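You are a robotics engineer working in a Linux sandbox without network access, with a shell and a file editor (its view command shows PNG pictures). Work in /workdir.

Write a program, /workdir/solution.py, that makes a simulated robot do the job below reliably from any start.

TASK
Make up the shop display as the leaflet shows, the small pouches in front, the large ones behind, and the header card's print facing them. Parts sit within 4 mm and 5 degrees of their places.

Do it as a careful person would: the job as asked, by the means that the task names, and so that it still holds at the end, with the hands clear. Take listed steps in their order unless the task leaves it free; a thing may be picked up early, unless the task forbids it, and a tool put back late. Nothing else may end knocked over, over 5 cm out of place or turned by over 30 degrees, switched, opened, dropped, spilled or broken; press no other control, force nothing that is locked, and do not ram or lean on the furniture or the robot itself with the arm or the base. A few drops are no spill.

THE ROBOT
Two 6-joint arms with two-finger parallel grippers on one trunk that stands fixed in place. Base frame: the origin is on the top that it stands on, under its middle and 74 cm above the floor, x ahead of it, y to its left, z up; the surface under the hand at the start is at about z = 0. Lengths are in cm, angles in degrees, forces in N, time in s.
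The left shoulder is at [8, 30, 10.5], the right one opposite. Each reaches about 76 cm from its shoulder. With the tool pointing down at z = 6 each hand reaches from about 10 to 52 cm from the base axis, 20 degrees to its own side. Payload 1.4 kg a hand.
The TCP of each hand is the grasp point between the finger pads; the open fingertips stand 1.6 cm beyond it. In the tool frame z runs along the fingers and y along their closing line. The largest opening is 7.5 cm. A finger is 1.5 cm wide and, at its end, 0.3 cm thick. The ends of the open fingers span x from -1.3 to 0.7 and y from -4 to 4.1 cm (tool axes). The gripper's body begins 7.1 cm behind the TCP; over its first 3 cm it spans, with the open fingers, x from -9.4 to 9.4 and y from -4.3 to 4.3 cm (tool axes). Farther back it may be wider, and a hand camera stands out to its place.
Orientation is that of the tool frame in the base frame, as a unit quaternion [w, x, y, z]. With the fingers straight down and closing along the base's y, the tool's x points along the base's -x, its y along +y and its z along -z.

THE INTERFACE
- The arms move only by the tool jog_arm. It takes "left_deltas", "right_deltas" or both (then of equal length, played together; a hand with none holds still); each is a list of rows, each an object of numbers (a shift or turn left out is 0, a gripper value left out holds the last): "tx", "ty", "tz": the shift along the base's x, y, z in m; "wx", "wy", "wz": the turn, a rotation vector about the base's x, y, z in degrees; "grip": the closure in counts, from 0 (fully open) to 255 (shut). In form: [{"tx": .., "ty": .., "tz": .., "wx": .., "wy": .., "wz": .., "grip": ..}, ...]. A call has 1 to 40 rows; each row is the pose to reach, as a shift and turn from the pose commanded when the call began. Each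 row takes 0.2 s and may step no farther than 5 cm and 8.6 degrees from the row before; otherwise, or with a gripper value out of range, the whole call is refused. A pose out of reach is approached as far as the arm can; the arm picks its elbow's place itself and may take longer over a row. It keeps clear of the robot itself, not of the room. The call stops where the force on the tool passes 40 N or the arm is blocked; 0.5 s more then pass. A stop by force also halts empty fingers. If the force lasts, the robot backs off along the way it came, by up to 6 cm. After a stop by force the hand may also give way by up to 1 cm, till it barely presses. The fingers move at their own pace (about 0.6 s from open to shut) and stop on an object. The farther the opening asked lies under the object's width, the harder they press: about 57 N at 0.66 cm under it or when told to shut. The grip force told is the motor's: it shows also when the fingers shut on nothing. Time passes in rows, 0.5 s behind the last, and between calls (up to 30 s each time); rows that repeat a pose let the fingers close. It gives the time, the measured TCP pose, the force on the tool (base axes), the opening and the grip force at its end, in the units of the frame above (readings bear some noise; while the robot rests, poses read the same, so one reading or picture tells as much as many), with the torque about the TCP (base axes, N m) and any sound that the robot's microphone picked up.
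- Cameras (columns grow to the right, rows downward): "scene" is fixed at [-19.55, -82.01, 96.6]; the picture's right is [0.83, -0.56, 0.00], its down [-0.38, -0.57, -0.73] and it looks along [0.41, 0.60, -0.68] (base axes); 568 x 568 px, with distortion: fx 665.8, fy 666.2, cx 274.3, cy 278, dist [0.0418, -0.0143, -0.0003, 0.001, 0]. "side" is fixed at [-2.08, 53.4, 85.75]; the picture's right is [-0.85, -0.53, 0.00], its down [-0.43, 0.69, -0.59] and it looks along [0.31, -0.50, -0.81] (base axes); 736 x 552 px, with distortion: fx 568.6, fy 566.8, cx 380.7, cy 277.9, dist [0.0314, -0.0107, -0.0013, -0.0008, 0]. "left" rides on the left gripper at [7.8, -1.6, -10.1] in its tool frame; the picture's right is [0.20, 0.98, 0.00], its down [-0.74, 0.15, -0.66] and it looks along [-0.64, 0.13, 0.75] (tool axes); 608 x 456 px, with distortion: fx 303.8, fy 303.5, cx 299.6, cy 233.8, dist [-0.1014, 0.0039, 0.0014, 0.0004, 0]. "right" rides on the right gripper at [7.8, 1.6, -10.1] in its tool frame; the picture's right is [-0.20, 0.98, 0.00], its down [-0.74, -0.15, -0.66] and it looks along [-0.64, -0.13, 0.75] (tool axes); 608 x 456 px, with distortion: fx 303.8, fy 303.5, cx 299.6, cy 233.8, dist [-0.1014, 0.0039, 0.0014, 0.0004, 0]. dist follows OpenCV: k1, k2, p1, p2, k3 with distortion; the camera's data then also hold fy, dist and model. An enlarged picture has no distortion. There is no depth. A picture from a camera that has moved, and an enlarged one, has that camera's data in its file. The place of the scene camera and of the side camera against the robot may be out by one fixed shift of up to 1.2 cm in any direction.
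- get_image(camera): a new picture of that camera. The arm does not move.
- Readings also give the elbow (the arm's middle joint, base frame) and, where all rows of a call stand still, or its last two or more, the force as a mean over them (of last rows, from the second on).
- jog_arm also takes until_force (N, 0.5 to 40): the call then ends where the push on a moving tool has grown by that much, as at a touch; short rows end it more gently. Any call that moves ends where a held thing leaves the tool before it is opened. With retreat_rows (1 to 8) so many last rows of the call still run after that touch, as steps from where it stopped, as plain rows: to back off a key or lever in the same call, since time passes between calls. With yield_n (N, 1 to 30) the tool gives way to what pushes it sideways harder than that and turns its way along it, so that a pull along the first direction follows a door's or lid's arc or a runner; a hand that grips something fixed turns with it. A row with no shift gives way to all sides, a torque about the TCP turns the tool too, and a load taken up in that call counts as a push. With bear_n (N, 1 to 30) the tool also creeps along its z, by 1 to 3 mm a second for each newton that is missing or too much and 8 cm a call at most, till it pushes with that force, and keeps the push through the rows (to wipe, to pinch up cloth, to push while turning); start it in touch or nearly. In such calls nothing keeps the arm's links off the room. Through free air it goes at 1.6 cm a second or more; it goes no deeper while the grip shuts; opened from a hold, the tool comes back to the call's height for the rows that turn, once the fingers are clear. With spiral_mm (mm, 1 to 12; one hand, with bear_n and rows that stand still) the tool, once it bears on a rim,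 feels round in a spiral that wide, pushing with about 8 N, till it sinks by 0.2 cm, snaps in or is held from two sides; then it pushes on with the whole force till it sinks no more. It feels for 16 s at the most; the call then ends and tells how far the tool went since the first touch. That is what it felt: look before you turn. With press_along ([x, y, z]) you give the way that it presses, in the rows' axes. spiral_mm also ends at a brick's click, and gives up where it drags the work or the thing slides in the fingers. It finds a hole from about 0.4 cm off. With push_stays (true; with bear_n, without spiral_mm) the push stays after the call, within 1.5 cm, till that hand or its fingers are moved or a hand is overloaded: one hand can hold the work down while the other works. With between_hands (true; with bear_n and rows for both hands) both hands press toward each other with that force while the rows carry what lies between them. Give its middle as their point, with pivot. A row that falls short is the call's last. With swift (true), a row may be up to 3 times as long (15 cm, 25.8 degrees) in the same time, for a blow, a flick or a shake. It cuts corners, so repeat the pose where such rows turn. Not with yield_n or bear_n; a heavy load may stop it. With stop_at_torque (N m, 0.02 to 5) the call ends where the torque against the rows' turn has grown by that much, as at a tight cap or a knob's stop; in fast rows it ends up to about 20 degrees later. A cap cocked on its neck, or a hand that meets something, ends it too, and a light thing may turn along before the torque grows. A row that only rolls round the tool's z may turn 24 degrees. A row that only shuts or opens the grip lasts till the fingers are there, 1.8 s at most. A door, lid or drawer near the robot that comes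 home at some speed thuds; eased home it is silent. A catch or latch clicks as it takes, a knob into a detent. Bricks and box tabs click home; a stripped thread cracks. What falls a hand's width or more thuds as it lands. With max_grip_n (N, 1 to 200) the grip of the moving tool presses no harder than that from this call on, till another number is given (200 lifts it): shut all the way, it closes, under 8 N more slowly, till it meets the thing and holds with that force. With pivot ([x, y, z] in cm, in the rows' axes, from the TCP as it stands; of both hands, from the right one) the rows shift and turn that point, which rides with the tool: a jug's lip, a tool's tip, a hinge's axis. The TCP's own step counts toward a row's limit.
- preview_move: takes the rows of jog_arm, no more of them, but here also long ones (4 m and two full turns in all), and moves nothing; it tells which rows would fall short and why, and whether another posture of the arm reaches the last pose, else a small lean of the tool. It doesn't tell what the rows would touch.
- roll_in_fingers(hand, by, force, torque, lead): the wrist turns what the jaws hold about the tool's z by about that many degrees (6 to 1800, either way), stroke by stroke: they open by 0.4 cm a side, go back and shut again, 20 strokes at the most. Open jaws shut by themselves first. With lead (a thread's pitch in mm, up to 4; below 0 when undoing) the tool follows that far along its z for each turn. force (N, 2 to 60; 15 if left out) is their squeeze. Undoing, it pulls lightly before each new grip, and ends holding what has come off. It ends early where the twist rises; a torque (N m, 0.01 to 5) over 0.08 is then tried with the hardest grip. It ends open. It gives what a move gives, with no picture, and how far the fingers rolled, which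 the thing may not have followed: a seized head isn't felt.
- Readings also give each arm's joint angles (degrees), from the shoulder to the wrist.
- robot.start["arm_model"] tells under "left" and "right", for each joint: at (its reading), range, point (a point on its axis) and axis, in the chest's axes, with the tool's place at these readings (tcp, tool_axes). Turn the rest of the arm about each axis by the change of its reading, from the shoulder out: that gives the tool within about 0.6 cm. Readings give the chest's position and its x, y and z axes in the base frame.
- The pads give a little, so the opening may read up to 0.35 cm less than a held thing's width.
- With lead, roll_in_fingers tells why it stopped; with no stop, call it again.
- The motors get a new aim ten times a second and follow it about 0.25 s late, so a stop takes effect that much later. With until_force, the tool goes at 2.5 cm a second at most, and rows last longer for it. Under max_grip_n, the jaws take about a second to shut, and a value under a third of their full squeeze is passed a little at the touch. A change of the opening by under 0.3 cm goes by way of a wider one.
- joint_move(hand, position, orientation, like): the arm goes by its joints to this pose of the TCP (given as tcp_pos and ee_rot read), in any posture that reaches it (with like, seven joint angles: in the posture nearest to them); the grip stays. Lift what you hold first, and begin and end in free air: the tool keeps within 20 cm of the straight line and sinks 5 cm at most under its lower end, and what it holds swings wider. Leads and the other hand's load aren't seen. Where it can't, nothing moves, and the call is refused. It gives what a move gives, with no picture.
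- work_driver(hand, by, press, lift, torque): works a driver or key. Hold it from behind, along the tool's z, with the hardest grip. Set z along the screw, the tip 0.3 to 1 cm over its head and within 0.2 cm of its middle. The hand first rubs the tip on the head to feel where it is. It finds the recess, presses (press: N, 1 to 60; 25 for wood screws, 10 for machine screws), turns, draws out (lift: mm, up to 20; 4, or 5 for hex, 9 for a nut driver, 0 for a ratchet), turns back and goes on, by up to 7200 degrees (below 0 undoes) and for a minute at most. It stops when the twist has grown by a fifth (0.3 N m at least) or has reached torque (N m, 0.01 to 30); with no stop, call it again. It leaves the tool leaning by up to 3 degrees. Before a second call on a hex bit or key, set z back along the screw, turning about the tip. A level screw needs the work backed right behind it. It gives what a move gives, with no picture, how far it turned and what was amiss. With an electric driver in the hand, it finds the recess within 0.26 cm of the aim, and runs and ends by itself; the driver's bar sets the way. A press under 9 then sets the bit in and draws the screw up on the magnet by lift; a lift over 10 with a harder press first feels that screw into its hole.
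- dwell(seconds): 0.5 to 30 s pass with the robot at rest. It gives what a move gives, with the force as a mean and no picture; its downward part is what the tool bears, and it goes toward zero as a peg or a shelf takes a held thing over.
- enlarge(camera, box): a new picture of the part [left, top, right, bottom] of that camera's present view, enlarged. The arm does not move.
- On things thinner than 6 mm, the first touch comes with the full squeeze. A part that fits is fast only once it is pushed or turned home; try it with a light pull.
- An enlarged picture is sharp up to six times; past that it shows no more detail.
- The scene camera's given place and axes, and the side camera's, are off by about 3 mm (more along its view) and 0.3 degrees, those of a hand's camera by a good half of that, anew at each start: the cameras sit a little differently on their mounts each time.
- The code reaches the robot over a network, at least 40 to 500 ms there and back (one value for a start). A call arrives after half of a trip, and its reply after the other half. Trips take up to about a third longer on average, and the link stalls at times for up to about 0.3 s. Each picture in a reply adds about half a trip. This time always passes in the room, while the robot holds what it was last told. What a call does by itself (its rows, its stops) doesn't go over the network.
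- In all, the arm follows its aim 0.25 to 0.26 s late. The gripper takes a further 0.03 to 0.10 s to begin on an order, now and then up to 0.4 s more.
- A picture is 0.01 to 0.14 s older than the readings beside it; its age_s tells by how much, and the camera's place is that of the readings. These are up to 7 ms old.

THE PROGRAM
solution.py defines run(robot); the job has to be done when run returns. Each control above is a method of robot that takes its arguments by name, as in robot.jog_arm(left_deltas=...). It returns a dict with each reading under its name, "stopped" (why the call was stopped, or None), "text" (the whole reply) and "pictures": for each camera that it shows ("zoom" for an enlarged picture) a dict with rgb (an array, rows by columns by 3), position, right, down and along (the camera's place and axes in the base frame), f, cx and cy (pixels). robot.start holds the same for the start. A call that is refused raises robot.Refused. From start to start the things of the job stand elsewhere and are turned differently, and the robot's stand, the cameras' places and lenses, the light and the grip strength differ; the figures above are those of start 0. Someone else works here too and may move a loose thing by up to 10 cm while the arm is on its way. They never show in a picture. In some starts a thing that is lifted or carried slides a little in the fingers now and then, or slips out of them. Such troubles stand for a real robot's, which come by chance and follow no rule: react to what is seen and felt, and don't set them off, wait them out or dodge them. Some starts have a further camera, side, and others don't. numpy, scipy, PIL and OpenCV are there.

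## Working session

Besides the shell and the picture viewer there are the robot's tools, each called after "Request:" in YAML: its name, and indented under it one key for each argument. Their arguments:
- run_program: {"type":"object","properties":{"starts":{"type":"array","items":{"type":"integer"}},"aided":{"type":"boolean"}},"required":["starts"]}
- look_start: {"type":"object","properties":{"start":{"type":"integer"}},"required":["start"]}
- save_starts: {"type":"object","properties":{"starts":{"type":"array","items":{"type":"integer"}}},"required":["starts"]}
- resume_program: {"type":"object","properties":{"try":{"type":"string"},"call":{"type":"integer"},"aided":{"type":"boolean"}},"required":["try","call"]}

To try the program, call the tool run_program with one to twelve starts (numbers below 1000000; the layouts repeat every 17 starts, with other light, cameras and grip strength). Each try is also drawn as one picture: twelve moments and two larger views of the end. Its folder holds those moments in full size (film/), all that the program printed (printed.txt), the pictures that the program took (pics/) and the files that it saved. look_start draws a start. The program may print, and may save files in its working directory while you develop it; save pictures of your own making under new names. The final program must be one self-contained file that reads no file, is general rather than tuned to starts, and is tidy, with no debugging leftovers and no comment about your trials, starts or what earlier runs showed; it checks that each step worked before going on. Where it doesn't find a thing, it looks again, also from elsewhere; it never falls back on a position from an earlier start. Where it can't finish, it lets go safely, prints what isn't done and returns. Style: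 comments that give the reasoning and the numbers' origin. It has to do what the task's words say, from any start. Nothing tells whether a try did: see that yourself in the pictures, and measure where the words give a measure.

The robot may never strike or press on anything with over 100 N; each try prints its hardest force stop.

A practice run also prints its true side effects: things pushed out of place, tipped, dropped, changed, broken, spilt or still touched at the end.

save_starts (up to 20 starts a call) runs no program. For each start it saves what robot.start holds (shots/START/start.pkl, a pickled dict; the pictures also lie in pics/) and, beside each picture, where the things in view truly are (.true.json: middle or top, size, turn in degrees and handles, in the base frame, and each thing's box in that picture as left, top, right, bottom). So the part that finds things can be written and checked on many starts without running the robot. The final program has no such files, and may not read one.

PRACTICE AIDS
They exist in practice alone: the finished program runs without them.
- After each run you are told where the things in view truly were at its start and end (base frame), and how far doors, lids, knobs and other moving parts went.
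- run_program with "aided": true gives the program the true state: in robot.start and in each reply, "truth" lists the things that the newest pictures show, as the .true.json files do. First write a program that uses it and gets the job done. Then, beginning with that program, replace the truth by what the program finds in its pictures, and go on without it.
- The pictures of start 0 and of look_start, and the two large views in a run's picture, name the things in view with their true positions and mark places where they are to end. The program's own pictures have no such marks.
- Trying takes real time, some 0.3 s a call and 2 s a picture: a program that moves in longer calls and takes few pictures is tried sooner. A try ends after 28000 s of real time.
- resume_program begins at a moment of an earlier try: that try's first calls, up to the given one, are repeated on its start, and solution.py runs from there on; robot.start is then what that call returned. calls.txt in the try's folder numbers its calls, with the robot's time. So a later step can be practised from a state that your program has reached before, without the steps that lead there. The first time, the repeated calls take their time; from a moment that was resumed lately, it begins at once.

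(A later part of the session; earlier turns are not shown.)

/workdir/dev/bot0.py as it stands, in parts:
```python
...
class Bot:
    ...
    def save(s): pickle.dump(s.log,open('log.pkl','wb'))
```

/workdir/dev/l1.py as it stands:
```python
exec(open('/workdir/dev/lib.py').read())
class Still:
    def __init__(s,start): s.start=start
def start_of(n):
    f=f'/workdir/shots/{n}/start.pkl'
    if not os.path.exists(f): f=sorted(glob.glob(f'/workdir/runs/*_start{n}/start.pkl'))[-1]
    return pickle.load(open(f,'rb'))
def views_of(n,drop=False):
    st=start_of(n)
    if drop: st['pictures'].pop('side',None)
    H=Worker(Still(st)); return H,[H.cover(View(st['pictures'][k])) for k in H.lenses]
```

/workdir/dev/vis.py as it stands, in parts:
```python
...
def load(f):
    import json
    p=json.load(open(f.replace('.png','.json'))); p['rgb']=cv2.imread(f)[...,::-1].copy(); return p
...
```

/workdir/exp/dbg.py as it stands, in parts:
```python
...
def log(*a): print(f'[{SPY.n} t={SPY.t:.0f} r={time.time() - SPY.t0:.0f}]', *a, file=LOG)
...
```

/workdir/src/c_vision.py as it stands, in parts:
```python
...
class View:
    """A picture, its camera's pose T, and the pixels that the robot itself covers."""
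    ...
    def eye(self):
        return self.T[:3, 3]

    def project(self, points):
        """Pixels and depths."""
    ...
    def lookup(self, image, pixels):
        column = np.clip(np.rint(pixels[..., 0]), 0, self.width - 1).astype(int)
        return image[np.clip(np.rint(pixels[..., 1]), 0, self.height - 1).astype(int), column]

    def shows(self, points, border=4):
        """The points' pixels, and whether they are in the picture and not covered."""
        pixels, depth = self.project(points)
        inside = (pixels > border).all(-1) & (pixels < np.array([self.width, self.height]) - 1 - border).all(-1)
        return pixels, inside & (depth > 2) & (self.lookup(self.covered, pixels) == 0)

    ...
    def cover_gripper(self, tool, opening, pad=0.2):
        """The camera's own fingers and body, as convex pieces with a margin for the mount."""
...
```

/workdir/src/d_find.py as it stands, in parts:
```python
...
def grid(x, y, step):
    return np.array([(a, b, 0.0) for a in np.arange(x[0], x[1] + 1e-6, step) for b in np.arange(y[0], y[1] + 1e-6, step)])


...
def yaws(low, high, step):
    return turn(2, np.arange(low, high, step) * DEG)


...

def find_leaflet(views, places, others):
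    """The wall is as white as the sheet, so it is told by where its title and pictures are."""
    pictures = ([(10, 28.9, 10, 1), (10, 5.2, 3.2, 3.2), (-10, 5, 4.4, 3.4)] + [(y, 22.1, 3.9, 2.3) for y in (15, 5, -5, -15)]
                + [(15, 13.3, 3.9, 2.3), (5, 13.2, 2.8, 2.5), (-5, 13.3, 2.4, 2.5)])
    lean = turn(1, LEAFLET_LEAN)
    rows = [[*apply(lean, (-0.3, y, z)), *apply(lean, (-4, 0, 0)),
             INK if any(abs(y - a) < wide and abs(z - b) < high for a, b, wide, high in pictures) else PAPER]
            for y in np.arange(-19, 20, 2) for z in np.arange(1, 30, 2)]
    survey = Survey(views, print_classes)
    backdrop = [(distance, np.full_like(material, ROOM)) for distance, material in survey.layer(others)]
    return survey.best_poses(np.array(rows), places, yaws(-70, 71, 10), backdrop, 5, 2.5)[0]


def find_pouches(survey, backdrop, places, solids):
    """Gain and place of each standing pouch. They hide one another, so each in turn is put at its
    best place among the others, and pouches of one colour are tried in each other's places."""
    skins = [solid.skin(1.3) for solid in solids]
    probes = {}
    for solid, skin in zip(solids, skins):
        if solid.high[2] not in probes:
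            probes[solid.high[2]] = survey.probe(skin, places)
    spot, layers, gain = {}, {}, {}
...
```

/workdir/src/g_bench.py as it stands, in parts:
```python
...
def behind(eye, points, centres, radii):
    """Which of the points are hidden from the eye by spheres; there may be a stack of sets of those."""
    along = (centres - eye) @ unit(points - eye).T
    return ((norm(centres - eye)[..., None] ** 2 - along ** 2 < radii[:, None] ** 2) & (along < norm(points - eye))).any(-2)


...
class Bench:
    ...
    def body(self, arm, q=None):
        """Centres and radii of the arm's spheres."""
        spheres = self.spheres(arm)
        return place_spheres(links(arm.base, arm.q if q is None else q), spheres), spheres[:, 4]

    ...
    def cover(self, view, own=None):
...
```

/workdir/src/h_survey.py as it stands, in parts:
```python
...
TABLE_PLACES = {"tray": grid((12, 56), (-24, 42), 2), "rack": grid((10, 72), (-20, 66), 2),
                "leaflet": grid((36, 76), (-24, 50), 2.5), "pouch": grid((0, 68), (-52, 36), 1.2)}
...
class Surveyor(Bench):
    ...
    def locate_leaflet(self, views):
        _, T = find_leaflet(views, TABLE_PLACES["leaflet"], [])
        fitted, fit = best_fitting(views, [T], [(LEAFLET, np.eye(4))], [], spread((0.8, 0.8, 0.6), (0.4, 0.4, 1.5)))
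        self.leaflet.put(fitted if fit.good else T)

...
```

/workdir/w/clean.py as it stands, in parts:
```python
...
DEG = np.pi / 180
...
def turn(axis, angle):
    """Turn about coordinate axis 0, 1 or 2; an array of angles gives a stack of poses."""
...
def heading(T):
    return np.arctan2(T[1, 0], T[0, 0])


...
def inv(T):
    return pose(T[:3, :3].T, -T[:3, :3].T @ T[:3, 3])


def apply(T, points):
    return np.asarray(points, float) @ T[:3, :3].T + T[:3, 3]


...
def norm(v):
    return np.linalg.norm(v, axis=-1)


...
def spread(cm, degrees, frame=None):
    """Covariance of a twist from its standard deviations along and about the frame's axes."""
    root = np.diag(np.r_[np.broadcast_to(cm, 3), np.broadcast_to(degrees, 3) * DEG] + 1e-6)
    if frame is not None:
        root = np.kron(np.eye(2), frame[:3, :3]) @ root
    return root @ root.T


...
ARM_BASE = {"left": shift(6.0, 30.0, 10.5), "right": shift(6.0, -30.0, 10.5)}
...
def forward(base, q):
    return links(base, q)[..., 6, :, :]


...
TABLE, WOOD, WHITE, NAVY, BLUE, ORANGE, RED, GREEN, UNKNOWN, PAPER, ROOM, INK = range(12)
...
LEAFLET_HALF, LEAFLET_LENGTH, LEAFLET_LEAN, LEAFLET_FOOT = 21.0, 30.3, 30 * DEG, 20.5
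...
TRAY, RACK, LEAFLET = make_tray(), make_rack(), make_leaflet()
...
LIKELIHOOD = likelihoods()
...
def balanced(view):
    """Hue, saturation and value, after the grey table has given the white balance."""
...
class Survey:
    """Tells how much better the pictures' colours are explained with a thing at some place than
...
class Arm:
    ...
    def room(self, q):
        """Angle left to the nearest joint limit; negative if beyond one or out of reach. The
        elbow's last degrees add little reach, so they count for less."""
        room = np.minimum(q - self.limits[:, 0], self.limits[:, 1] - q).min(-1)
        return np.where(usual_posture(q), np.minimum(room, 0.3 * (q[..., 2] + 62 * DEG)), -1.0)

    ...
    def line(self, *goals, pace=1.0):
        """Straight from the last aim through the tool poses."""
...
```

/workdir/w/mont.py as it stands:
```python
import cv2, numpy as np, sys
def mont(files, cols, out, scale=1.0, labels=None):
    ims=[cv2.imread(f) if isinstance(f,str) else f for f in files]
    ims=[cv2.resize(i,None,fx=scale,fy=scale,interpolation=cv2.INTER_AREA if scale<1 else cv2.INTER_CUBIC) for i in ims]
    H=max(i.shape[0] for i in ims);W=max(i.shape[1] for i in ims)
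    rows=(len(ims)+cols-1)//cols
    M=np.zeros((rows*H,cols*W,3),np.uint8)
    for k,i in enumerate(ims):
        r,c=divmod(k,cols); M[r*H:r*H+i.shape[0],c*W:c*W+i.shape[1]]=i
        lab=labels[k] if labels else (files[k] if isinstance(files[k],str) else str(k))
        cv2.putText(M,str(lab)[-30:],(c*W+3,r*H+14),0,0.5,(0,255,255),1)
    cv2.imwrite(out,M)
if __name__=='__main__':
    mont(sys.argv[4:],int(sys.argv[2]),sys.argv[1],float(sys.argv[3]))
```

View /workdir/w/o.png

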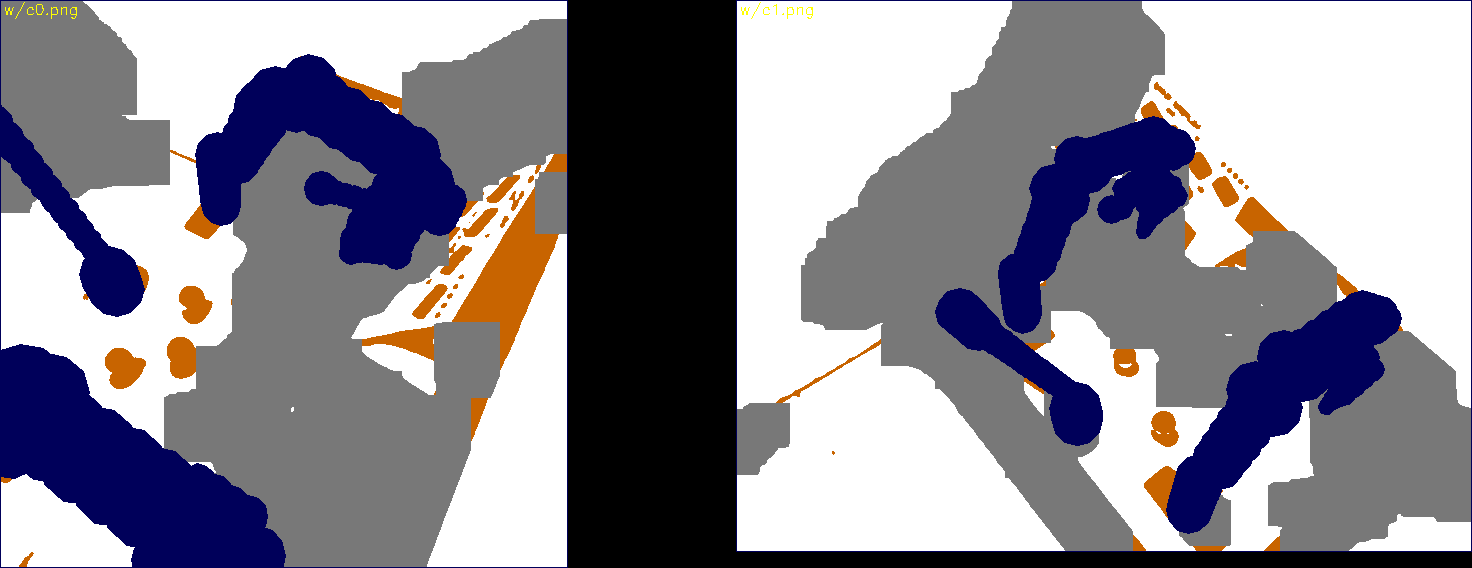

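Request:
save_starts:
  starts: [420,421,422,423,424,425,426,427,428,429,430,431,432,433,434,435,436,437,438,439]

```text
shots/420: start.pkl, pics/000_scene.true.json, pics/000_right.true.json, pics/000_left.true.json, pics/000_side.true.json
shots/421: start.pkl, pics/000_scene.true.json, pics/000_right.true.json, pics/000_left.true.json, pics/000_side.true.json
shots/422: start.pkl, pics/000_scene.true.json, pics/000_right.true.json, pics/000_left.true.json, pics/000_side.true.json
shots/423: start.pkl, pics/000_scene.true.json, pics/000_right.true.json, pics/000_left.true.json, pics/000_side.true.json
shots/424: start.pkl, pics/000_scene.true.json, pics/000_right.true.json, pics/000_left.true.json, pics/000_side.true.json
shots/425: start.pkl, pics/000_scene.true.json, pics/000_right.true.json, pics/000_left.true.json, pics/000_side.true.json
shots/426: start.pkl, pics/000_scene.true.json, pics/000_right.true.json, pics/000_left.true.json, pics/000_side.true.json
shots/427: start.pkl, pics/000_scene.true.json, pics/000_right.true.json, pics/000_left.true.json, pics/000_side.true.json
shots/428: start.pkl, pics/000_scene.true.json, pics/000_right.true.json, pics/000_left.true.json, pics/000_side.true.json
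shots/429: start.pkl, pics/000_scene.true.json, pics/000_right.true.json, pics/000_left.true.json, pics/000_side.true.json
shots/430: start.pkl, pics/000_scene.true.json, pics/000_right.true.json, pics/000_left.true.json, pics/000_side.true.json
shots/431: start.pkl, pics/000_scene.true.json, pics/000_right.true.json, pics/000_left.true.json, pics/000_side.true.json
shots/432: start.pkl, pics/000_scene.true.json, pics/000_right.true.json, pics/000_left.true.json, pics/000_side.true.json
shots/433: start.pkl, pics/000_scene.true.json, pics/000_right.true.json, pics/000_left.true.json, pics/000_side.true.json
shots/434: start.pkl, pics/000_scene.true.json, pics/000_right.true.json, pics/000_left.true.json, pics/000_side.true.json
shots/435: start.pkl, pics/000_scene.true.json, pics/000_right.true.json, pics/000_left.true.json, pics/000_side.true.json
shots/436: start.pkl, pics/000_scene.true.json, pics/000_right.true.json, pics/000_left.true.json, pics/000_side.true.json
shots/437: start.pkl, pics/000_scene.true.json, pics/000_right.true.json, pics/000_left.true.json, pics/000_side.true.json
shots/438: start.pkl, pics/000_scene.true.json, pics/000_right.true.json, pics/000_left.true.json, pics/000_side.true.json
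shots/439: start.pkl, pics/000_scene.true.json, pics/000_right.true.json, pics/000_left.true.json, pics/000_side.true.json
```

Request:
save_starts:
  starts: [440,441,442,443,444,445,446,447,448,449,450,451,452,453,454,455,456,457,458,459]

```text
shots/440: start.pkl, pics/000_scene.true.json, pics/000_right.true.json, pics/000_left.true.json, pics/000_side.true.json
shots/441: start.pkl, pics/000_scene.true.json, pics/000_right.true.json, pics/000_left.true.json, pics/000_side.true.json
shots/442: start.pkl, pics/000_scene.true.json, pics/000_right.true.json, pics/000_left.true.json, pics/000_side.true.json
shots/443: start.pkl, pics/000_scene.true.json, pics/000_right.true.json, pics/000_left.true.json, pics/000_side.true.json
shots/444: start.pkl, pics/000_scene.true.json, pics/000_right.true.json, pics/000_left.true.json, pics/000_side.true.json
shots/445: start.pkl, pics/000_scene.true.json, pics/000_right.true.json, pics/000_left.true.json, pics/000_side.true.json
shots/446: start.pkl, pics/000_scene.true.json, pics/000_right.true.json, pics/000_left.true.json, pics/000_side.true.json
shots/447: start.pkl, pics/000_scene.true.json, pics/000_right.true.json, pics/000_left.true.json, pics/000_side.true.json
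shots/448: start.pkl, pics/000_scene.true.json, pics/000_right.true.json, pics/000_left.true.json, pics/000_side.true.json
shots/449: start.pkl, pics/000_scene.true.json, pics/000_right.true.json, pics/000_left.true.json, pics/000_side.true.json
shots/450: start.pkl, pics/000_scene.true.json, pics/000_right.true.json, pics/000_left.true.json, pics/000_side.true.json
shots/451: start.pkl, pics/000_scene.true.json, pics/000_right.true.json, pics/000_left.true.json, pics/000_side.true.json
shots/452: start.pkl, pics/000_scene.true.json, pics/000_right.true.json, pics/000_left.true.json, pics/000_side.true.json
shots/453: start.pkl, pics/000_scene.true.json, pics/000_right.true.json, pics/000_left.true.json, pics/000_side.true.json
shots/454: start.pkl, pics/000_scene.true.json, pics/000_right.true.json, pics/000_left.true.json, pics/000_side.true.json
shots/455: start.pkl, pics/000_scene.true.json, pics/000_right.true.json, pics/000_left.true.json, pics/000_side.true.json
shots/456: start.pkl, pics/000_scene.true.json, pics/000_right.true.json, pics/000_left.true.json, pics/000_side.true.json
shots/457: start.pkl, pics/000_scene.true.json, pics/000_right.true.json, pics/000_left.true.json, pics/000_side.true.json
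shots/458: start.pkl, pics/000_scene.true.json, pics/000_right.true.json, pics/000_left.true.json, pics/000_side.true.json
shots/459: start.pkl, pics/000_scene.true.json, pics/000_right.true.json, pics/000_left.true.json, pics/000_side.true.json
```

Request:
save_starts:
  starts: [460,461,462,463,464,465,466,467,468,469,470,471,472,473,474,475,476,477,478,479]

```text
shots/460: start.pkl, pics/000_scene.true.json, pics/000_right.true.json, pics/000_left.true.json, pics/000_side.true.json
shots/461: start.pkl, pics/000_scene.true.json, pics/000_right.true.json, pics/000_left.true.json, pics/000_side.true.json
shots/462: start.pkl, pics/000_scene.true.json, pics/000_right.true.json, pics/000_left.true.json, pics/000_side.true.json
shots/463: start.pkl, pics/000_scene.true.json, pics/000_right.true.json, pics/000_left.true.json, pics/000_side.true.json
shots/464: start.pkl, pics/000_scene.true.json, pics/000_right.true.json, pics/000_left.true.json, pics/000_side.true.json
shots/465: start.pkl, pics/000_scene.true.json, pics/000_right.true.json, pics/000_left.true.json, pics/000_side.true.json
shots/466: start.pkl, pics/000_scene.true.json, pics/000_right.true.json, pics/000_left.true.json, pics/000_side.true.json
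shots/467: start.pkl, pics/000_scene.true.json, pics/000_right.true.json, pics/000_left.true.json, pics/000_side.true.json
shots/468: start.pkl, pics/000_scene.true.json, pics/000_right.true.json, pics/000_left.true.json, pics/000_side.true.json
shots/469: start.pkl, pics/000_scene.true.json, pics/000_right.true.json, pics/000_left.true.json, pics/000_side.true.json
shots/470: start.pkl, pics/000_scene.true.json, pics/000_right.true.json, pics/000_left.true.json, pics/000_side.true.json
shots/471: start.pkl, pics/000_scene.true.json, pics/000_right.true.json, pics/000_left.true.json, pics/000_side.true.json
shots/472: start.pkl, pics/000_scene.true.json, pics/000_right.true.json, pics/000_left.true.json, pics/000_side.true.json
shots/473: start.pkl, pics/000_scene.true.json, pics/000_right.true.json, pics/000_left.true.json, pics/000_side.true.json
shots/474: start.pkl, pics/000_scene.true.json, pics/000_right.true.json, pics/000_left.true.json, pics/000_side.true.json
shots/475: start.pkl, pics/000_scene.true.json, pics/000_right.true.json, pics/000_left.true.json, pics/000_side.true.json
shots/476: start.pkl, pics/000_scene.true.json, pics/000_right.true.json, pics/000_left.true.json, pics/000_side.true.json
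shots/477: start.pkl, pics/000_scene.true.json, pics/000_right.true.json, pics/000_left.true.json, pics/000_side.true.json
shots/478: start.pkl, pics/000_scene.true.json, pics/000_right.true.json, pics/000_left.true.json, pics/000_side.true.json
shots/479: start.pkl, pics/000_scene.true.json, pics/000_right.true.json, pics/000_left.true.json, pics/000_side.true.json
```

Request:
save_starts:
  starts: [480,481,482,483,484,485,486,487,488,489,490,491,492,493,494,495,496,497,498,499]

```text
shots/480: start.pkl, pics/000_scene.true.json, pics/000_right.true.json, pics/000_left.true.json, pics/000_side.true.json
shots/481: start.pkl, pics/000_scene.true.json, pics/000_right.true.json, pics/000_left.true.json, pics/000_side.true.json
shots/482: start.pkl, pics/000_scene.true.json, pics/000_right.true.json, pics/000_left.true.json, pics/000_side.true.json
shots/483: start.pkl, pics/000_scene.true.json, pics/000_right.true.json, pics/000_left.true.json, pics/000_side.true.json
shots/484: start.pkl, pics/000_scene.true.json, pics/000_right.true.json, pics/000_left.true.json, pics/000_side.true.json
shots/485: start.pkl, pics/000_scene.true.json, pics/000_right.true.json, pics/000_left.true.json, pics/000_side.true.json
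shots/486: start.pkl, pics/000_scene.true.json, pics/000_right.true.json, pics/000_left.true.json, pics/000_side.true.json
shots/487: start.pkl, pics/000_scene.true.json, pics/000_right.true.json, pics/000_left.true.json, pics/000_side.true.json
shots/488: start.pkl, pics/000_scene.true.json, pics/000_right.true.json, pics/000_left.true.json, pics/000_side.true.json
shots/489: start.pkl, pics/000_scene.true.json, pics/000_right.true.json, pics/000_left.true.json, pics/000_side.true.json
shots/490: start.pkl, pics/000_scene.true.json, pics/000_right.true.json, pics/000_left.true.json, pics/000_side.true.json
shots/491: start.pkl, pics/000_scene.true.json, pics/000_right.true.json, pics/000_left.true.json, pics/000_side.true.json
shots/492: start.pkl, pics/000_scene.true.json, pics/000_right.true.json, pics/000_left.true.json, pics/000_side.true.json
shots/493: start.pkl, pics/000_scene.true.json, pics/000_right.true.json, pics/000_left.true.json, pics/000_side.true.json
shots/494: start.pkl, pics/000_scene.true.json, pics/000_right.true.json, pics/000_left.true.json, pics/000_side.true.json
shots/495: start.pkl, pics/000_scene.true.json, pics/000_right.true.json, pics/000_left.true.json, pics/000_side.true.json
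shots/496: start.pkl, pics/000_scene.true.json, pics/000_right.true.json, pics/000_left.true.json, pics/000_side.true.json
shots/497: start.pkl, pics/000_scene.true.json, pics/000_right.true.json, pics/000_left.true.json, pics/000_side.true.json
shots/498: start.pkl, pics/000_scene.true.json, pics/000_right.true.json, pics/000_left.true.json, pics/000_side.true.json
shots/499: start.pkl, pics/000_scene.true.json, pics/000_right.true.json, pics/000_left.true.json, pics/000_side.true.json
```

```bash
cd /workdir && cat > dev/l2.py <<'E'
exec(open('/workdir/dev/l1.py').read())
LEAF=pickle.load(open('/workdir/w/leaf.pkl','rb'))
if os.environ.get('VAR'): exec(open(os.environ['VAR']).read())
bp=Survey.best_poses
def b(s,*a,**k):
    r=bp(s,*a,**k); globals()['R']=r; globals()['S']=s; return r
Survey.best_poses=b
bf=best_fitting
def best_fitting(*a):
    r=bf(*a); globals()['F']=r[1]; return r
def one(n,drop):
    H,views=views_of(n,drop); t=time.time()
    try: H.locate_leaflet(views)
    except Trouble: pass
    L=LEAF[n%17]
    e=(lambda T:(norm((inv(L)@T)[:2,3]),abs(heading(inv(L)@T))/DEG))
    right=[g for g,T in R if e(T)[0]<5 and e(T)[1]<10]; wrong=[g for g,T in R if not(e(T)[0]<5 and e(T)[1]<10)]
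    d,a=e(H.leaflet.pose) if H.leaflet.known else (-1,-1)
    return n,n%17,drop,d,a,max(right+[-99]),max(wrong+[-99]),F.share,F.count,time.time()-t
if __name__=='__main__':
    from multiprocessing import Pool
    ns=[int(a) for a in sys.argv[1:]] or [151]+list(range(400,500))
    with Pool(2) as p: rs=p.starmap(one,[(n,d) for n in ns for d in (0,1)])
    rs=np.array(rs); np.save('/workdir/w/l2.npy',rs)
    for d in (0,1):
        r=rs[rs[:,2]==d]; print('drop',d,'bad',(r[:,3]>2.5).sum(),'unknown',(r[:,3]<0).sum(),'err pct',np.percentile(r[:,3],[50,90,97]),np.percentile(r[:,4],[50,90,97]),'margin pct',np.percentile(r[:,5]-r[:,6],[2,5,10,50]),'fit good',((r[:,7]>.5)&(r[:,8]>20)).mean(),'t',r[:,9].mean())
    for r in rs[(rs[:,3]>2.5)|(rs[:,3]<0)|(rs[:,5]-rs[:,6]<10)][:30]: print(' '.join(f'{x:.3g}' for x in r))
E
time python dev/l2.py
```

```text
drop 0 bad 3 unknown 0 err pct [1.016 2.008 2.408] [0.38  1.681 2.271] margin pct [ 98.375 142.65  191.851 417.419] fit good 0.9603960396039604 t 2.540675444178062
drop 1 bad 14 unknown 0 err pct [ 1.266  2.68  28.563] [ 0.495  3.528 61.449] margin pct [-155.116 -143.761   16.167  173.51 ] fit good 0.7920792079207921 t 1.2176794675317142
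151 15 0 21.1 61.4 -99 1.52 0.13 3 2.93
151 15 1 29.4 66.2 -99 56.1 0.169 10 1.45
408 0 0 3.09 0.344 409 108 0.554 51 2.78
408 0 1 3.24 0.58 313 145 0.554 51 1.4
410 2 1 2.64 0.0461 351 138 0.571 64 1.37
413 5 1 0.767 0.173 35.1 26.2 0.678 78 1.44
415 7 1 2.55 0.882 311 190 0.655 74 1.39
416 8 1 2.68 1.24 112 57.9 0.589 33 1.13
428 3 1 3.78 0.986 351 144 0.656 59 0.794
429 4 1 18.5 52.8 -99 14.9 0.121 19 1.01
453 11 1 27.4 4.13 -99 57.6 0.0746 5 1.1
457 15 0 61 28.6 -99 9.19 0 0 2.4
457 15 1 0.778 0.561 62.7 57.9 0.541 59 1.59
465 6 1 6.64 2.59 -99 34.6 0.289 22 1.09
470 11 1 32.6 35.1 -99 47.8 0 0 1.02
473 14 1 26.8 63.6 -99 47 0.372 16 1.23
475 16 1 2.57 0.269 192 57.9 0.557 64 1.12
480 4 1 31.4 61.4 -99 44.8 0.269 7 1.05
490 14 1 28.6 74.8 -99 63.6 0.217 18 1.05
real	3m58.087s
user	6m45.081s
sys	0m27.544s
```

```bash
cd /workdir && cat > w/t.py <<'E'
exec(open('/workdir/dev/l2.py').read().split("if __name__")[0])
out=[]
for n in (429,453,465,470,473,480,490,457,408,428,416,413):
    H,views=views_of(n,1); v=views[0]
    _, saturation, value = balanced(v)
    size = int(v.focal[0] * 10 / norm(v.eye - (55, 15, 10))) | 1
    lightness = cv2.blur(value * (1 - saturation), (size // 10 | 1,) * 2)
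    paper = cv2.morphologyEx(lightness, cv2.MORPH_CLOSE, np.ones((size, size), np.uint8))
    im=v.rgb[...,::-1].copy(); L=LEAF[n%17]
    for a,b in v.project(apply(L,LEAFLET.edges))[0]: cv2.line(im,tuple(a.astype(int)),tuple(b.astype(int)),(0,0,255))
    cv2.imwrite(f'w/q{n}.png',im); out.append(f'w/q{n}.png')
    p=apply(L@turn(1,LEAFLET_LEAN),[(-.3,y,z) for y in range(-19,20,2) for z in range(1,30,2)]); px,ok=v.shows(p)
    print(n,ok.mean().round(2),np.percentile(v.lookup(paper,px[ok]),[5,25,50,75,95]))
os.system('python w/mont.py w/o.png 4 0.7 '+' '.join(out))
E
python w/t.py
```

```text
429 0.59 [0.824 1.017 1.236 1.35  1.384]
453 0.08 [0.306 0.419 1.442 1.478 1.502]
465 0.14 [0.485 1.224 1.5   1.582 1.634]
470 0.09 [0.355 0.499 1.374 1.487 1.513]
473 0.93 [0.92  1.133 1.235 1.422 1.468]
480 0.67 [0.836 0.981 1.101 1.276 1.328]
490 0.84 [0.965 1.174 1.249 1.455 1.491]
457 0.5 [0.881 1.006 1.311 1.418 1.432]
408 0.66 [1.268 1.366 1.398 1.423 1.458]
428 0.77 [1.178 1.358 1.388 1.412 1.432]
416 0.36 [1.241 1.316 1.364 1.391 1.449]
413 0.14 [0.936 1.119 1.379 1.467 1.482]
```

View /workdir/w/o.png

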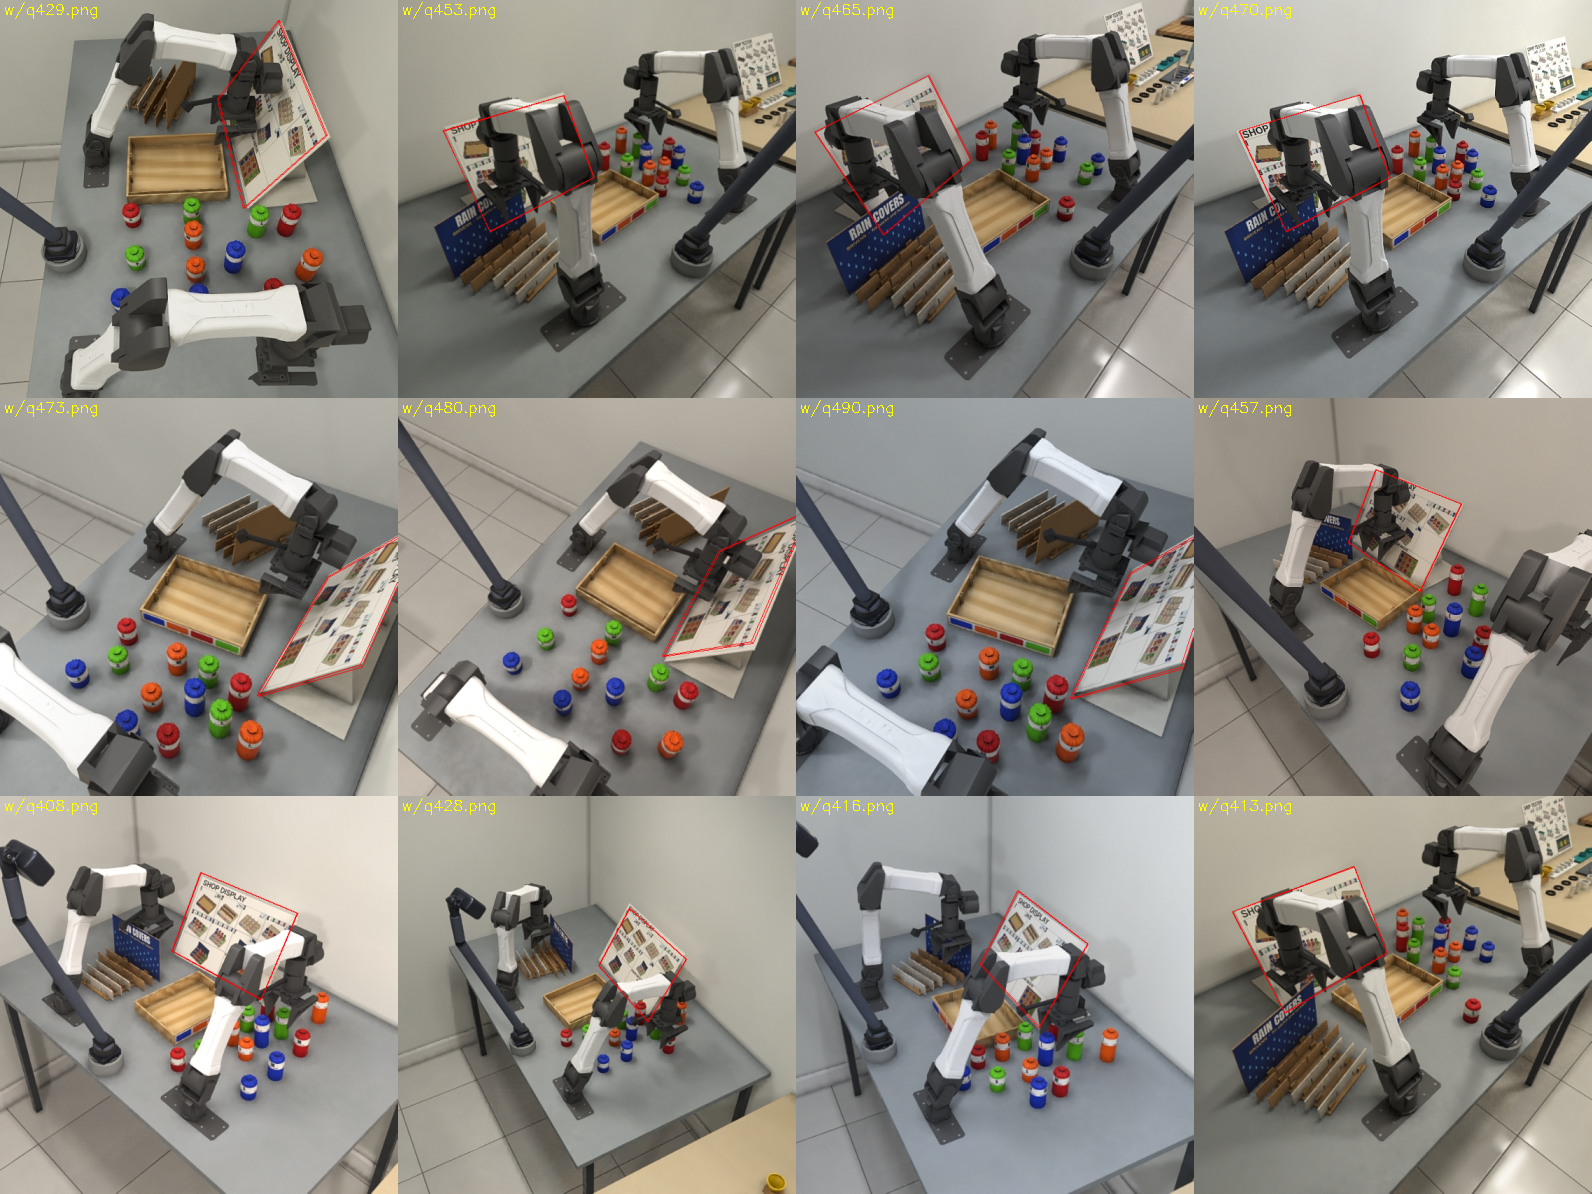

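```bash
cd /workdir && cat > w/varA.py <<'E'
def print_classes(view):
    _, saturation, value = balanced(view)
    size = int(view.focal[0] * 10 / norm(view.eye - (55, 15, 10))) | 1
    lightness = cv2.blur(value * (1 - saturation), (size // 10 | 1,) * 2)
    paper = cv2.morphologyEx(lightness, cv2.MORPH_CLOSE, np.ones((size, size), np.uint8))
    return np.where(paper < float(os.environ['TH']), TABLE, np.where(lightness < 0.8 * paper, WOOD, WHITE)).astype(np.uint8)
E
H="151 429 453 465 470 473 480 490 457 408 428 416 413 401 402 403 404 405 406 407 409 411 412 414 415"
for th in 0.85 0.6; do echo TH $th; TH=$th VAR=w/varA.py python dev/l2.py $H; done
```

```text
TH 0.85
drop 0 bad 1 unknown 0 err pct [1.064 2.288 2.573] [0.301 1.815 2.952] margin pct [142.212 153.077 180.773 328.768] fit good 0.92 t 2.906652374267578
drop 1 bad 10 unknown 0 err pct [ 1.443 23.128 33.388] [ 0.476 64.934 79.636] margin pct [-289.349 -279.895 -243.694   75.08 ] fit good 0.68 t 1.3903495693206787
151 15 1 14.1 79.2 -99 155 0.0536 6 1.55
453 11 1 35.7 74.1 -99 187 0.109 10 1.16
465 6 1 28.6 9.79 -99 129 0.0543 5 1.58
470 11 1 32.5 80.7 -99 193 0.122 12 1.41
408 0 0 3.16 0.453 450 120 0.548 51 2.77
408 0 1 3.24 0.582 319 142 0.554 51 1.6
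428 3 1 3.79 1.01 351 151 0.656 59 1.57
416 8 1 2.72 0.476 117 57.9 0.579 33 1.07
413 5 1 14.8 51.2 61.4 63.7 0.101 9 1.45
405 14 1 2.58 0.131 308 166 0.547 88 1.3
415 7 1 3.54 2.09 315 190 0.5 56 1.64
TH 0.6
drop 0 bad 1 unknown 0 err pct [1.064 2.288 2.573] [0.301 1.815 2.952] margin pct [108.282 123.941 131.276 317.438] fit good 0.92 t 2.8021241188049317
drop 1 bad 13 unknown 0 err pct [ 2.579 34.191 36.043] [ 1.005 74.85  77.877] margin pct [-285.411 -283.572 -274.546   59.28 ] fit good 0.52 t 1.340755624771118
151 15 1 13.7 78 -99 185 0.0625 7 1.37
453 11 1 35.7 74.1 -99 187 0.109 10 1.39
465 6 1 28.6 9.79 -99 129 0.0543 5 1.43
470 11 1 34.7 75.3 -99 181 0.0638 6 1.45
473 14 1 33.5 74.2 -99 160 0.104 28 1.25
480 4 1 22 47.8 184 202 0.107 18 1.24
490 14 1 32.5 77.8 -99 167 0.107 26 1.18
408 0 0 3.16 0.453 450 184 0.548 51 2.46
408 0 1 3.24 0.582 320 165 0.554 51 1.22
428 3 1 3.79 1.01 351 150 0.656 59 1.33
416 8 1 36.9 39.1 117 158 0.156 17 1.13
413 5 1 15.2 50 -99 105 0.0682 6 1.47
405 14 1 2.58 0.131 311 203 0.547 88 1.31
415 7 1 3.54 1.89 315 190 0.491 55 1.5
```

```bash
cd /workdir && cat > w/t.py <<'E'
exec(open('/workdir/dev/l2.py').read().split("if __name__")[0])
ims=[]
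for n in range(400,440):
    H,views=views_of(n,0)
    for v in views:
        f,fit=bf([v],[LEAF[n%17]],[(LEAFLET,np.eye(4))],[],spread((0.8,0.8,0.6),(0.4,0.4,1.5)))
        if fit.share<.6 or fit.count<70: continue
        T=fit.M@LEAF[n%17]@turn(1,LEAFLET_LEAN)
        z,y=np.meshgrid(np.arange(30.3,0,-.1),np.arange(21,-21,-.1),indexing='ij')
        px,ok=v.shows(apply(T,np.stack([0*y-.3,y,z],-1)))
        if ok.mean()<.8: continue
        im=cv2.remap(v.rgb,px.astype(np.float32),None,cv2.INTER_LINEAR).astype(np.float32)
        im/=np.percentile(im[ok],75,axis=0); im[~ok]=np.nan; ims.append(im)
print(len(ims)); m=np.nanmedian(ims,0); np.save('w/leafmed.npy',m)
im=np.clip(m*220,0,255).astype(np.uint8)[...,::-1].copy(); im=cv2.resize(im,None,fx=2,fy=2)
pictures = ([(10, 28.9, 10, 1), (10, 5.2, 3.2, 3.2), (-10, 5, 4.4, 3.4)] + [(y, 22.1, 3.9, 2.3) for y in (15, 5, -5, -15)]+ [(15, 13.3, 3.9, 2.3), (5, 13.2, 2.8, 2.5), (-5, 13.3, 2.4, 2.5)])
for a,b,w,h in pictures: cv2.rectangle(im,(int((21-a-w)*20),int((30.3-b-h)*20)),(int((21-a+w)*20),int((30.3-b+h)*20)),(0,0,255))
cv2.imwrite('w/o.png',im)
E
python w/t.py 2>&1 | tail -1
```

```text
19
```

View /workdir/w/o.png

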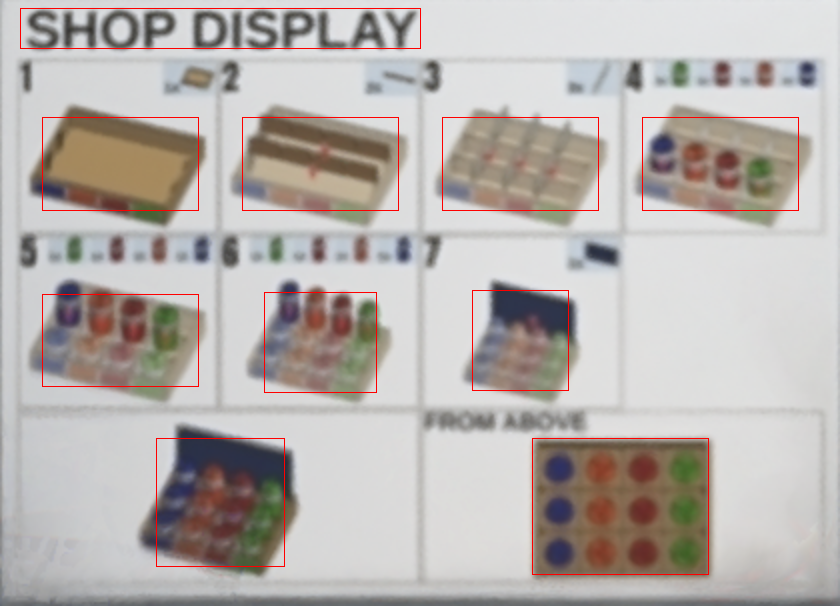

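```bash
cd /workdir && cat > w/varB.py <<'E'
exec(open('/workdir/w/varA.py').read())
pw,iw,rw,tt=eval(os.environ['P'])
LIKELIHOOD[PAPER,[WHITE,WOOD,TABLE]]=np.log([1-pw,pw,tt]); LIKELIHOOD[INK,[WHITE,WOOD,TABLE]]=np.log([1-iw,iw,tt]); LIKELIHOOD[ROOM,[WHITE,WOOD,TABLE]]=np.log([1-rw,rw,1])
E
H="151 429 453 465 470 473 480 490 457 408 428 416 413 401 402 403 404 405 406 407 409 411 412 414 415"
sed -i 's/(rs\[:,3\]>2.5)|/(rs[:,3]>4)|/; s/(r\[:,3\]>2.5)/(r[:,3]>4)/' dev/l2.py
for c in "0.85 .12,.85,.35,.6" "0 .12,.85,.35,.6" "0.85 .08,.9,.35,.6"; do set -- $c; echo TH $c; TH=$1 P=$2 VAR=w/varB.py python dev/l2.py $H; done
```

```text
TH 0.85 .12,.85,.35,.6
drop 0 bad 0 unknown 0 err pct [1.052 2.087 2.756] [0.392 1.956 3.6  ] margin pct [143.314 156.008 176.701 293.797] fit good 0.88 t 2.5818835258483888
drop 1 bad 6 unknown 0 err pct [ 1.884 23.395 36.589] [ 0.582 19.315 52.819] margin pct [-141.592 -134.509 -130.15    90.875] fit good 0.64 t 1.3269416427612304
151 15 1 60.8 61.6 -99 24.6 0.05 2 1.3
453 11 1 27.2 5.33 -99 49.1 0.0909 6 1.42
465 6 1 7.48 2.59 -99 35.5 0.316 24 1.45
470 11 1 23.3 10.5 -99 35.5 0.037 2 1.34
490 14 1 23.5 49.4 -99 21.3 0.0345 1 1.16
413 5 1 17.2 25.2 20.3 23.7 0.0312 2 1.3
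TH 0 .12,.85,.35,.6
drop 0 bad 0 unknown 0 err pct [1.052 2.088 2.756] [0.392 2.021 3.6  ] margin pct [150.728 160.695 180.61  283.414] fit good 0.88 t 2.5895895957946777
drop 1 bad 5 unknown 0 err pct [ 1.522 25.695 40.782] [ 0.572 16.339 52.819] margin pct [-141.497 -132.34  -122.319  100.318] fit good 0.56 t 1.2540394592285156
151 15 1 60.8 61.6 -99 24.6 0.05 2 1.39
453 11 1 27.2 5.33 31.4 49.1 0.0909 6 1.12
465 6 1 33 20.2 -99 48.9 0.0833 3 1.55
470 11 1 23.3 10.5 -99 35.5 0.037 2 1.27
490 14 1 23.5 49.4 -99 21.3 0.0345 1 1.03
TH 0.85 .08,.9,.35,.6
drop 0 bad 2 unknown 0 err pct [ 1.052  2.902 57.194] [ 0.358  4.265 35.479] margin pct [-122.341  -65.951  137.233  287.808] fit good 0.8 t 2.675272836685181
drop 1 bad 7 unknown 0 err pct [ 2.37  26.041 38.022] [ 1.005 11.928 34.762] margin pct [-137.334 -136.611 -129.883   92.011] fit good 0.6 t 1.2994680213928222
151 15 0 56.8 61 -99 16.6 0.0476 4 2.36
151 15 1 65.3 8.37 -99 17.4 0.0526 2 1.26
453 11 1 27.4 11.3 -99 39 0.0377 2 1.16
465 6 1 7.48 2.59 -99 37.4 0.316 24 1.51
470 11 1 25.3 12.3 -99 37.7 0.0508 3 1.27
473 14 1 26.5 59.4 -99 20.8 0.341 14 1.06
490 14 1 23.2 11.2 -99 16 0.222 14 0.97
413 5 1 17.2 25.2 -99 21.1 0.0312 2 1.4
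406 15 0 58.2 25.6 -99 29.6 0 0 2.85
```

```bash
cd /workdir && cat > w/varC.py <<'E'
exec(open('/workdir/w/varB.py').read())
import inspect
src=open('/workdir/src/d_find.py').read(); src=src[src.index('def find_leaflet'):src.index('def find_pouches')]
st,dy=eval(os.environ['G'])
exec(src.replace('yaws(-70, 71, 10), backdrop, 5, 2.5',f'yaws(-70, 71, {dy}), backdrop, 5, 2.0'))
TABLE_PLACES['leaflet']=grid((36,76),(-24,50),st)
if os.environ.get('HANDS'):
    _vo=views_of
    def views_of(n,drop):
        H,v=_vo(n,drop); hs=[]
        for a in H.arms:
            w=View(H.robot.start['pictures'][a.hand]); w.cover_gripper(a.pose,7.5,.4); hs.append(H.cover(w,a))
        return H,v+hs
E
H="151 429 453 465 470 473 480 490 457 408 428 416 413 401 402 403 404 405 406 407 409 411 412 414 415"
export TH=0 P=.12,.85,.35,.6 VAR=w/varC.py
echo fine; G=1.5,6 python dev/l2.py $H; echo hands; HANDS=1 G=2.5,10 python dev/l2.py $H
```

```text
fine
drop 0 bad 0 unknown 0 err pct [1.214 2.232 2.538] [0.392 1.73  2.399] margin pct [120.764 140.469 160.476 286.3  ] fit good 0.96 t 9.425257167816163
drop 1 bad 2 unknown 0 err pct [ 1.376  3.779 29.172] [ 0.449  6.163 10.503] margin pct [-147.202 -114.739   10.912  100.893] fit good 0.68 t 4.873699893951416
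453 11 1 27.5 6.33 -99 50.3 0.0923 6 4.76
465 6 1 33.4 15.2 -99 45.9 0.125 4 5.23
470 11 1 3.74 8.67 42.6 36.8 0.266 25 4.4
hands
drop 0 bad 0 unknown 0 err pct [1.27  2.588 3.2  ] [0.503 1.66  1.735] margin pct [119.164 141.466 170.385 286.374] fit good 0.96 t 3.936787414550781
drop 1 bad 8 unknown 0 err pct [ 2.531 13.979 17.039] [ 0.899 56.141 70.212] margin pct [-151.727 -149.119 -140.857  110.94 ] fit good 0.72 t 2.8374304294586183
151 15 1 15.1 68 -99 24.9 0 0 3.41
453 11 1 7.04 40.5 -99 40.4 0.267 4 2.18
465 6 1 14.7 66.6 -99 38 0 0 3.11
470 11 1 22.1 8.33 -99 51.9 0.2 4 2.43
490 14 1 8.69 76 -99 42.8 0 0 3.21
428 3 1 4.02 0.267 171 39.6 0.697 62 2.78
413 5 1 12.9 28.8 -99 33.8 0.125 2 2.99
403 12 1 10.6 2.28 -99 53.4 0 0 2.46
```

```bash
cd /workdir && cat > w/t.py <<'E'
exec(open('/workdir/dev/l2.py').read().split("if __name__")[0])
R_=[]
for n in range(400,500):
    H,views=views_of(n,0); L=LEAF[n%17]
    p=apply(L@turn(1,LEAFLET_LEAN),[(-.3,y,z) for y in range(-19,20,2) for z in range(1,30,2)])
    v=H.lenses['scene']; row=[views[0].shows(p)[1].mean(), v.shows(p)[1].mean()]
    for rest in ((-55,30,30),(-70,60,40)):
      for sw in (0,25,50):
        hid=np.zeros(len(p),bool)
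        for a in H.arms:
            c,r=H.body(a,np.array([-np.sign(a.nominal[1,3])*sw,*rest,0,0])*DEG); hid|=behind(v.eye,p,c,r+1.2)
        row.append((v.shows(p)[1]&~hid).mean())
    R_.append(row)
R_=np.array(R_); print(np.percentile(R_,[0,3,10,50],axis=0)); print(R_[R_[:,0]<.4]); print(np.percentile(R_[:,2:5].max(1),[0,3,10]),np.percentile(R_[:,5:].max(1),[0,3,10]))
print(forward(ARM_BASE['left'],np.array([0,-70,60,40,0,0])*DEG)[:3,3], H.arms[0].room(np.array([0,-70,60,40,0,0])*DEG))
E
python w/t.py
```

```text
[[0.083 0.77  0.317 0.307 0.433 0.667 0.743 0.77 ]
 [0.137 0.87  0.337 0.612 0.639 0.861 0.861 0.87 ]
 [0.476 0.957 0.581 0.728 0.77  0.906 0.919 0.929]
 [0.727 1.    0.955 0.952 0.983 1.    1.    1.   ]]
[[0.357 0.93  0.89  0.917 0.93  0.93  0.93  0.93 ]
 [0.137 1.    0.447 0.747 0.993 0.9   0.95  1.   ]
 [0.357 1.    0.707 0.85  1.    1.    1.    1.   ]
 [0.083 1.    0.337 0.577 0.64  0.667 0.743 0.897]
 [0.137 1.    0.327 0.673 0.983 0.877 0.937 1.   ]
 [0.087 1.    0.337 0.573 0.643 0.673 0.743 0.9  ]
 [0.387 0.977 0.617 0.79  0.973 0.977 0.977 0.977]
 [0.187 1.    0.413 0.69  0.963 0.937 0.957 1.   ]]
[0.433 0.763 0.869] [0.77  0.87  0.929]
[24.889 30.    13.867] 0.3141592653589793
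```

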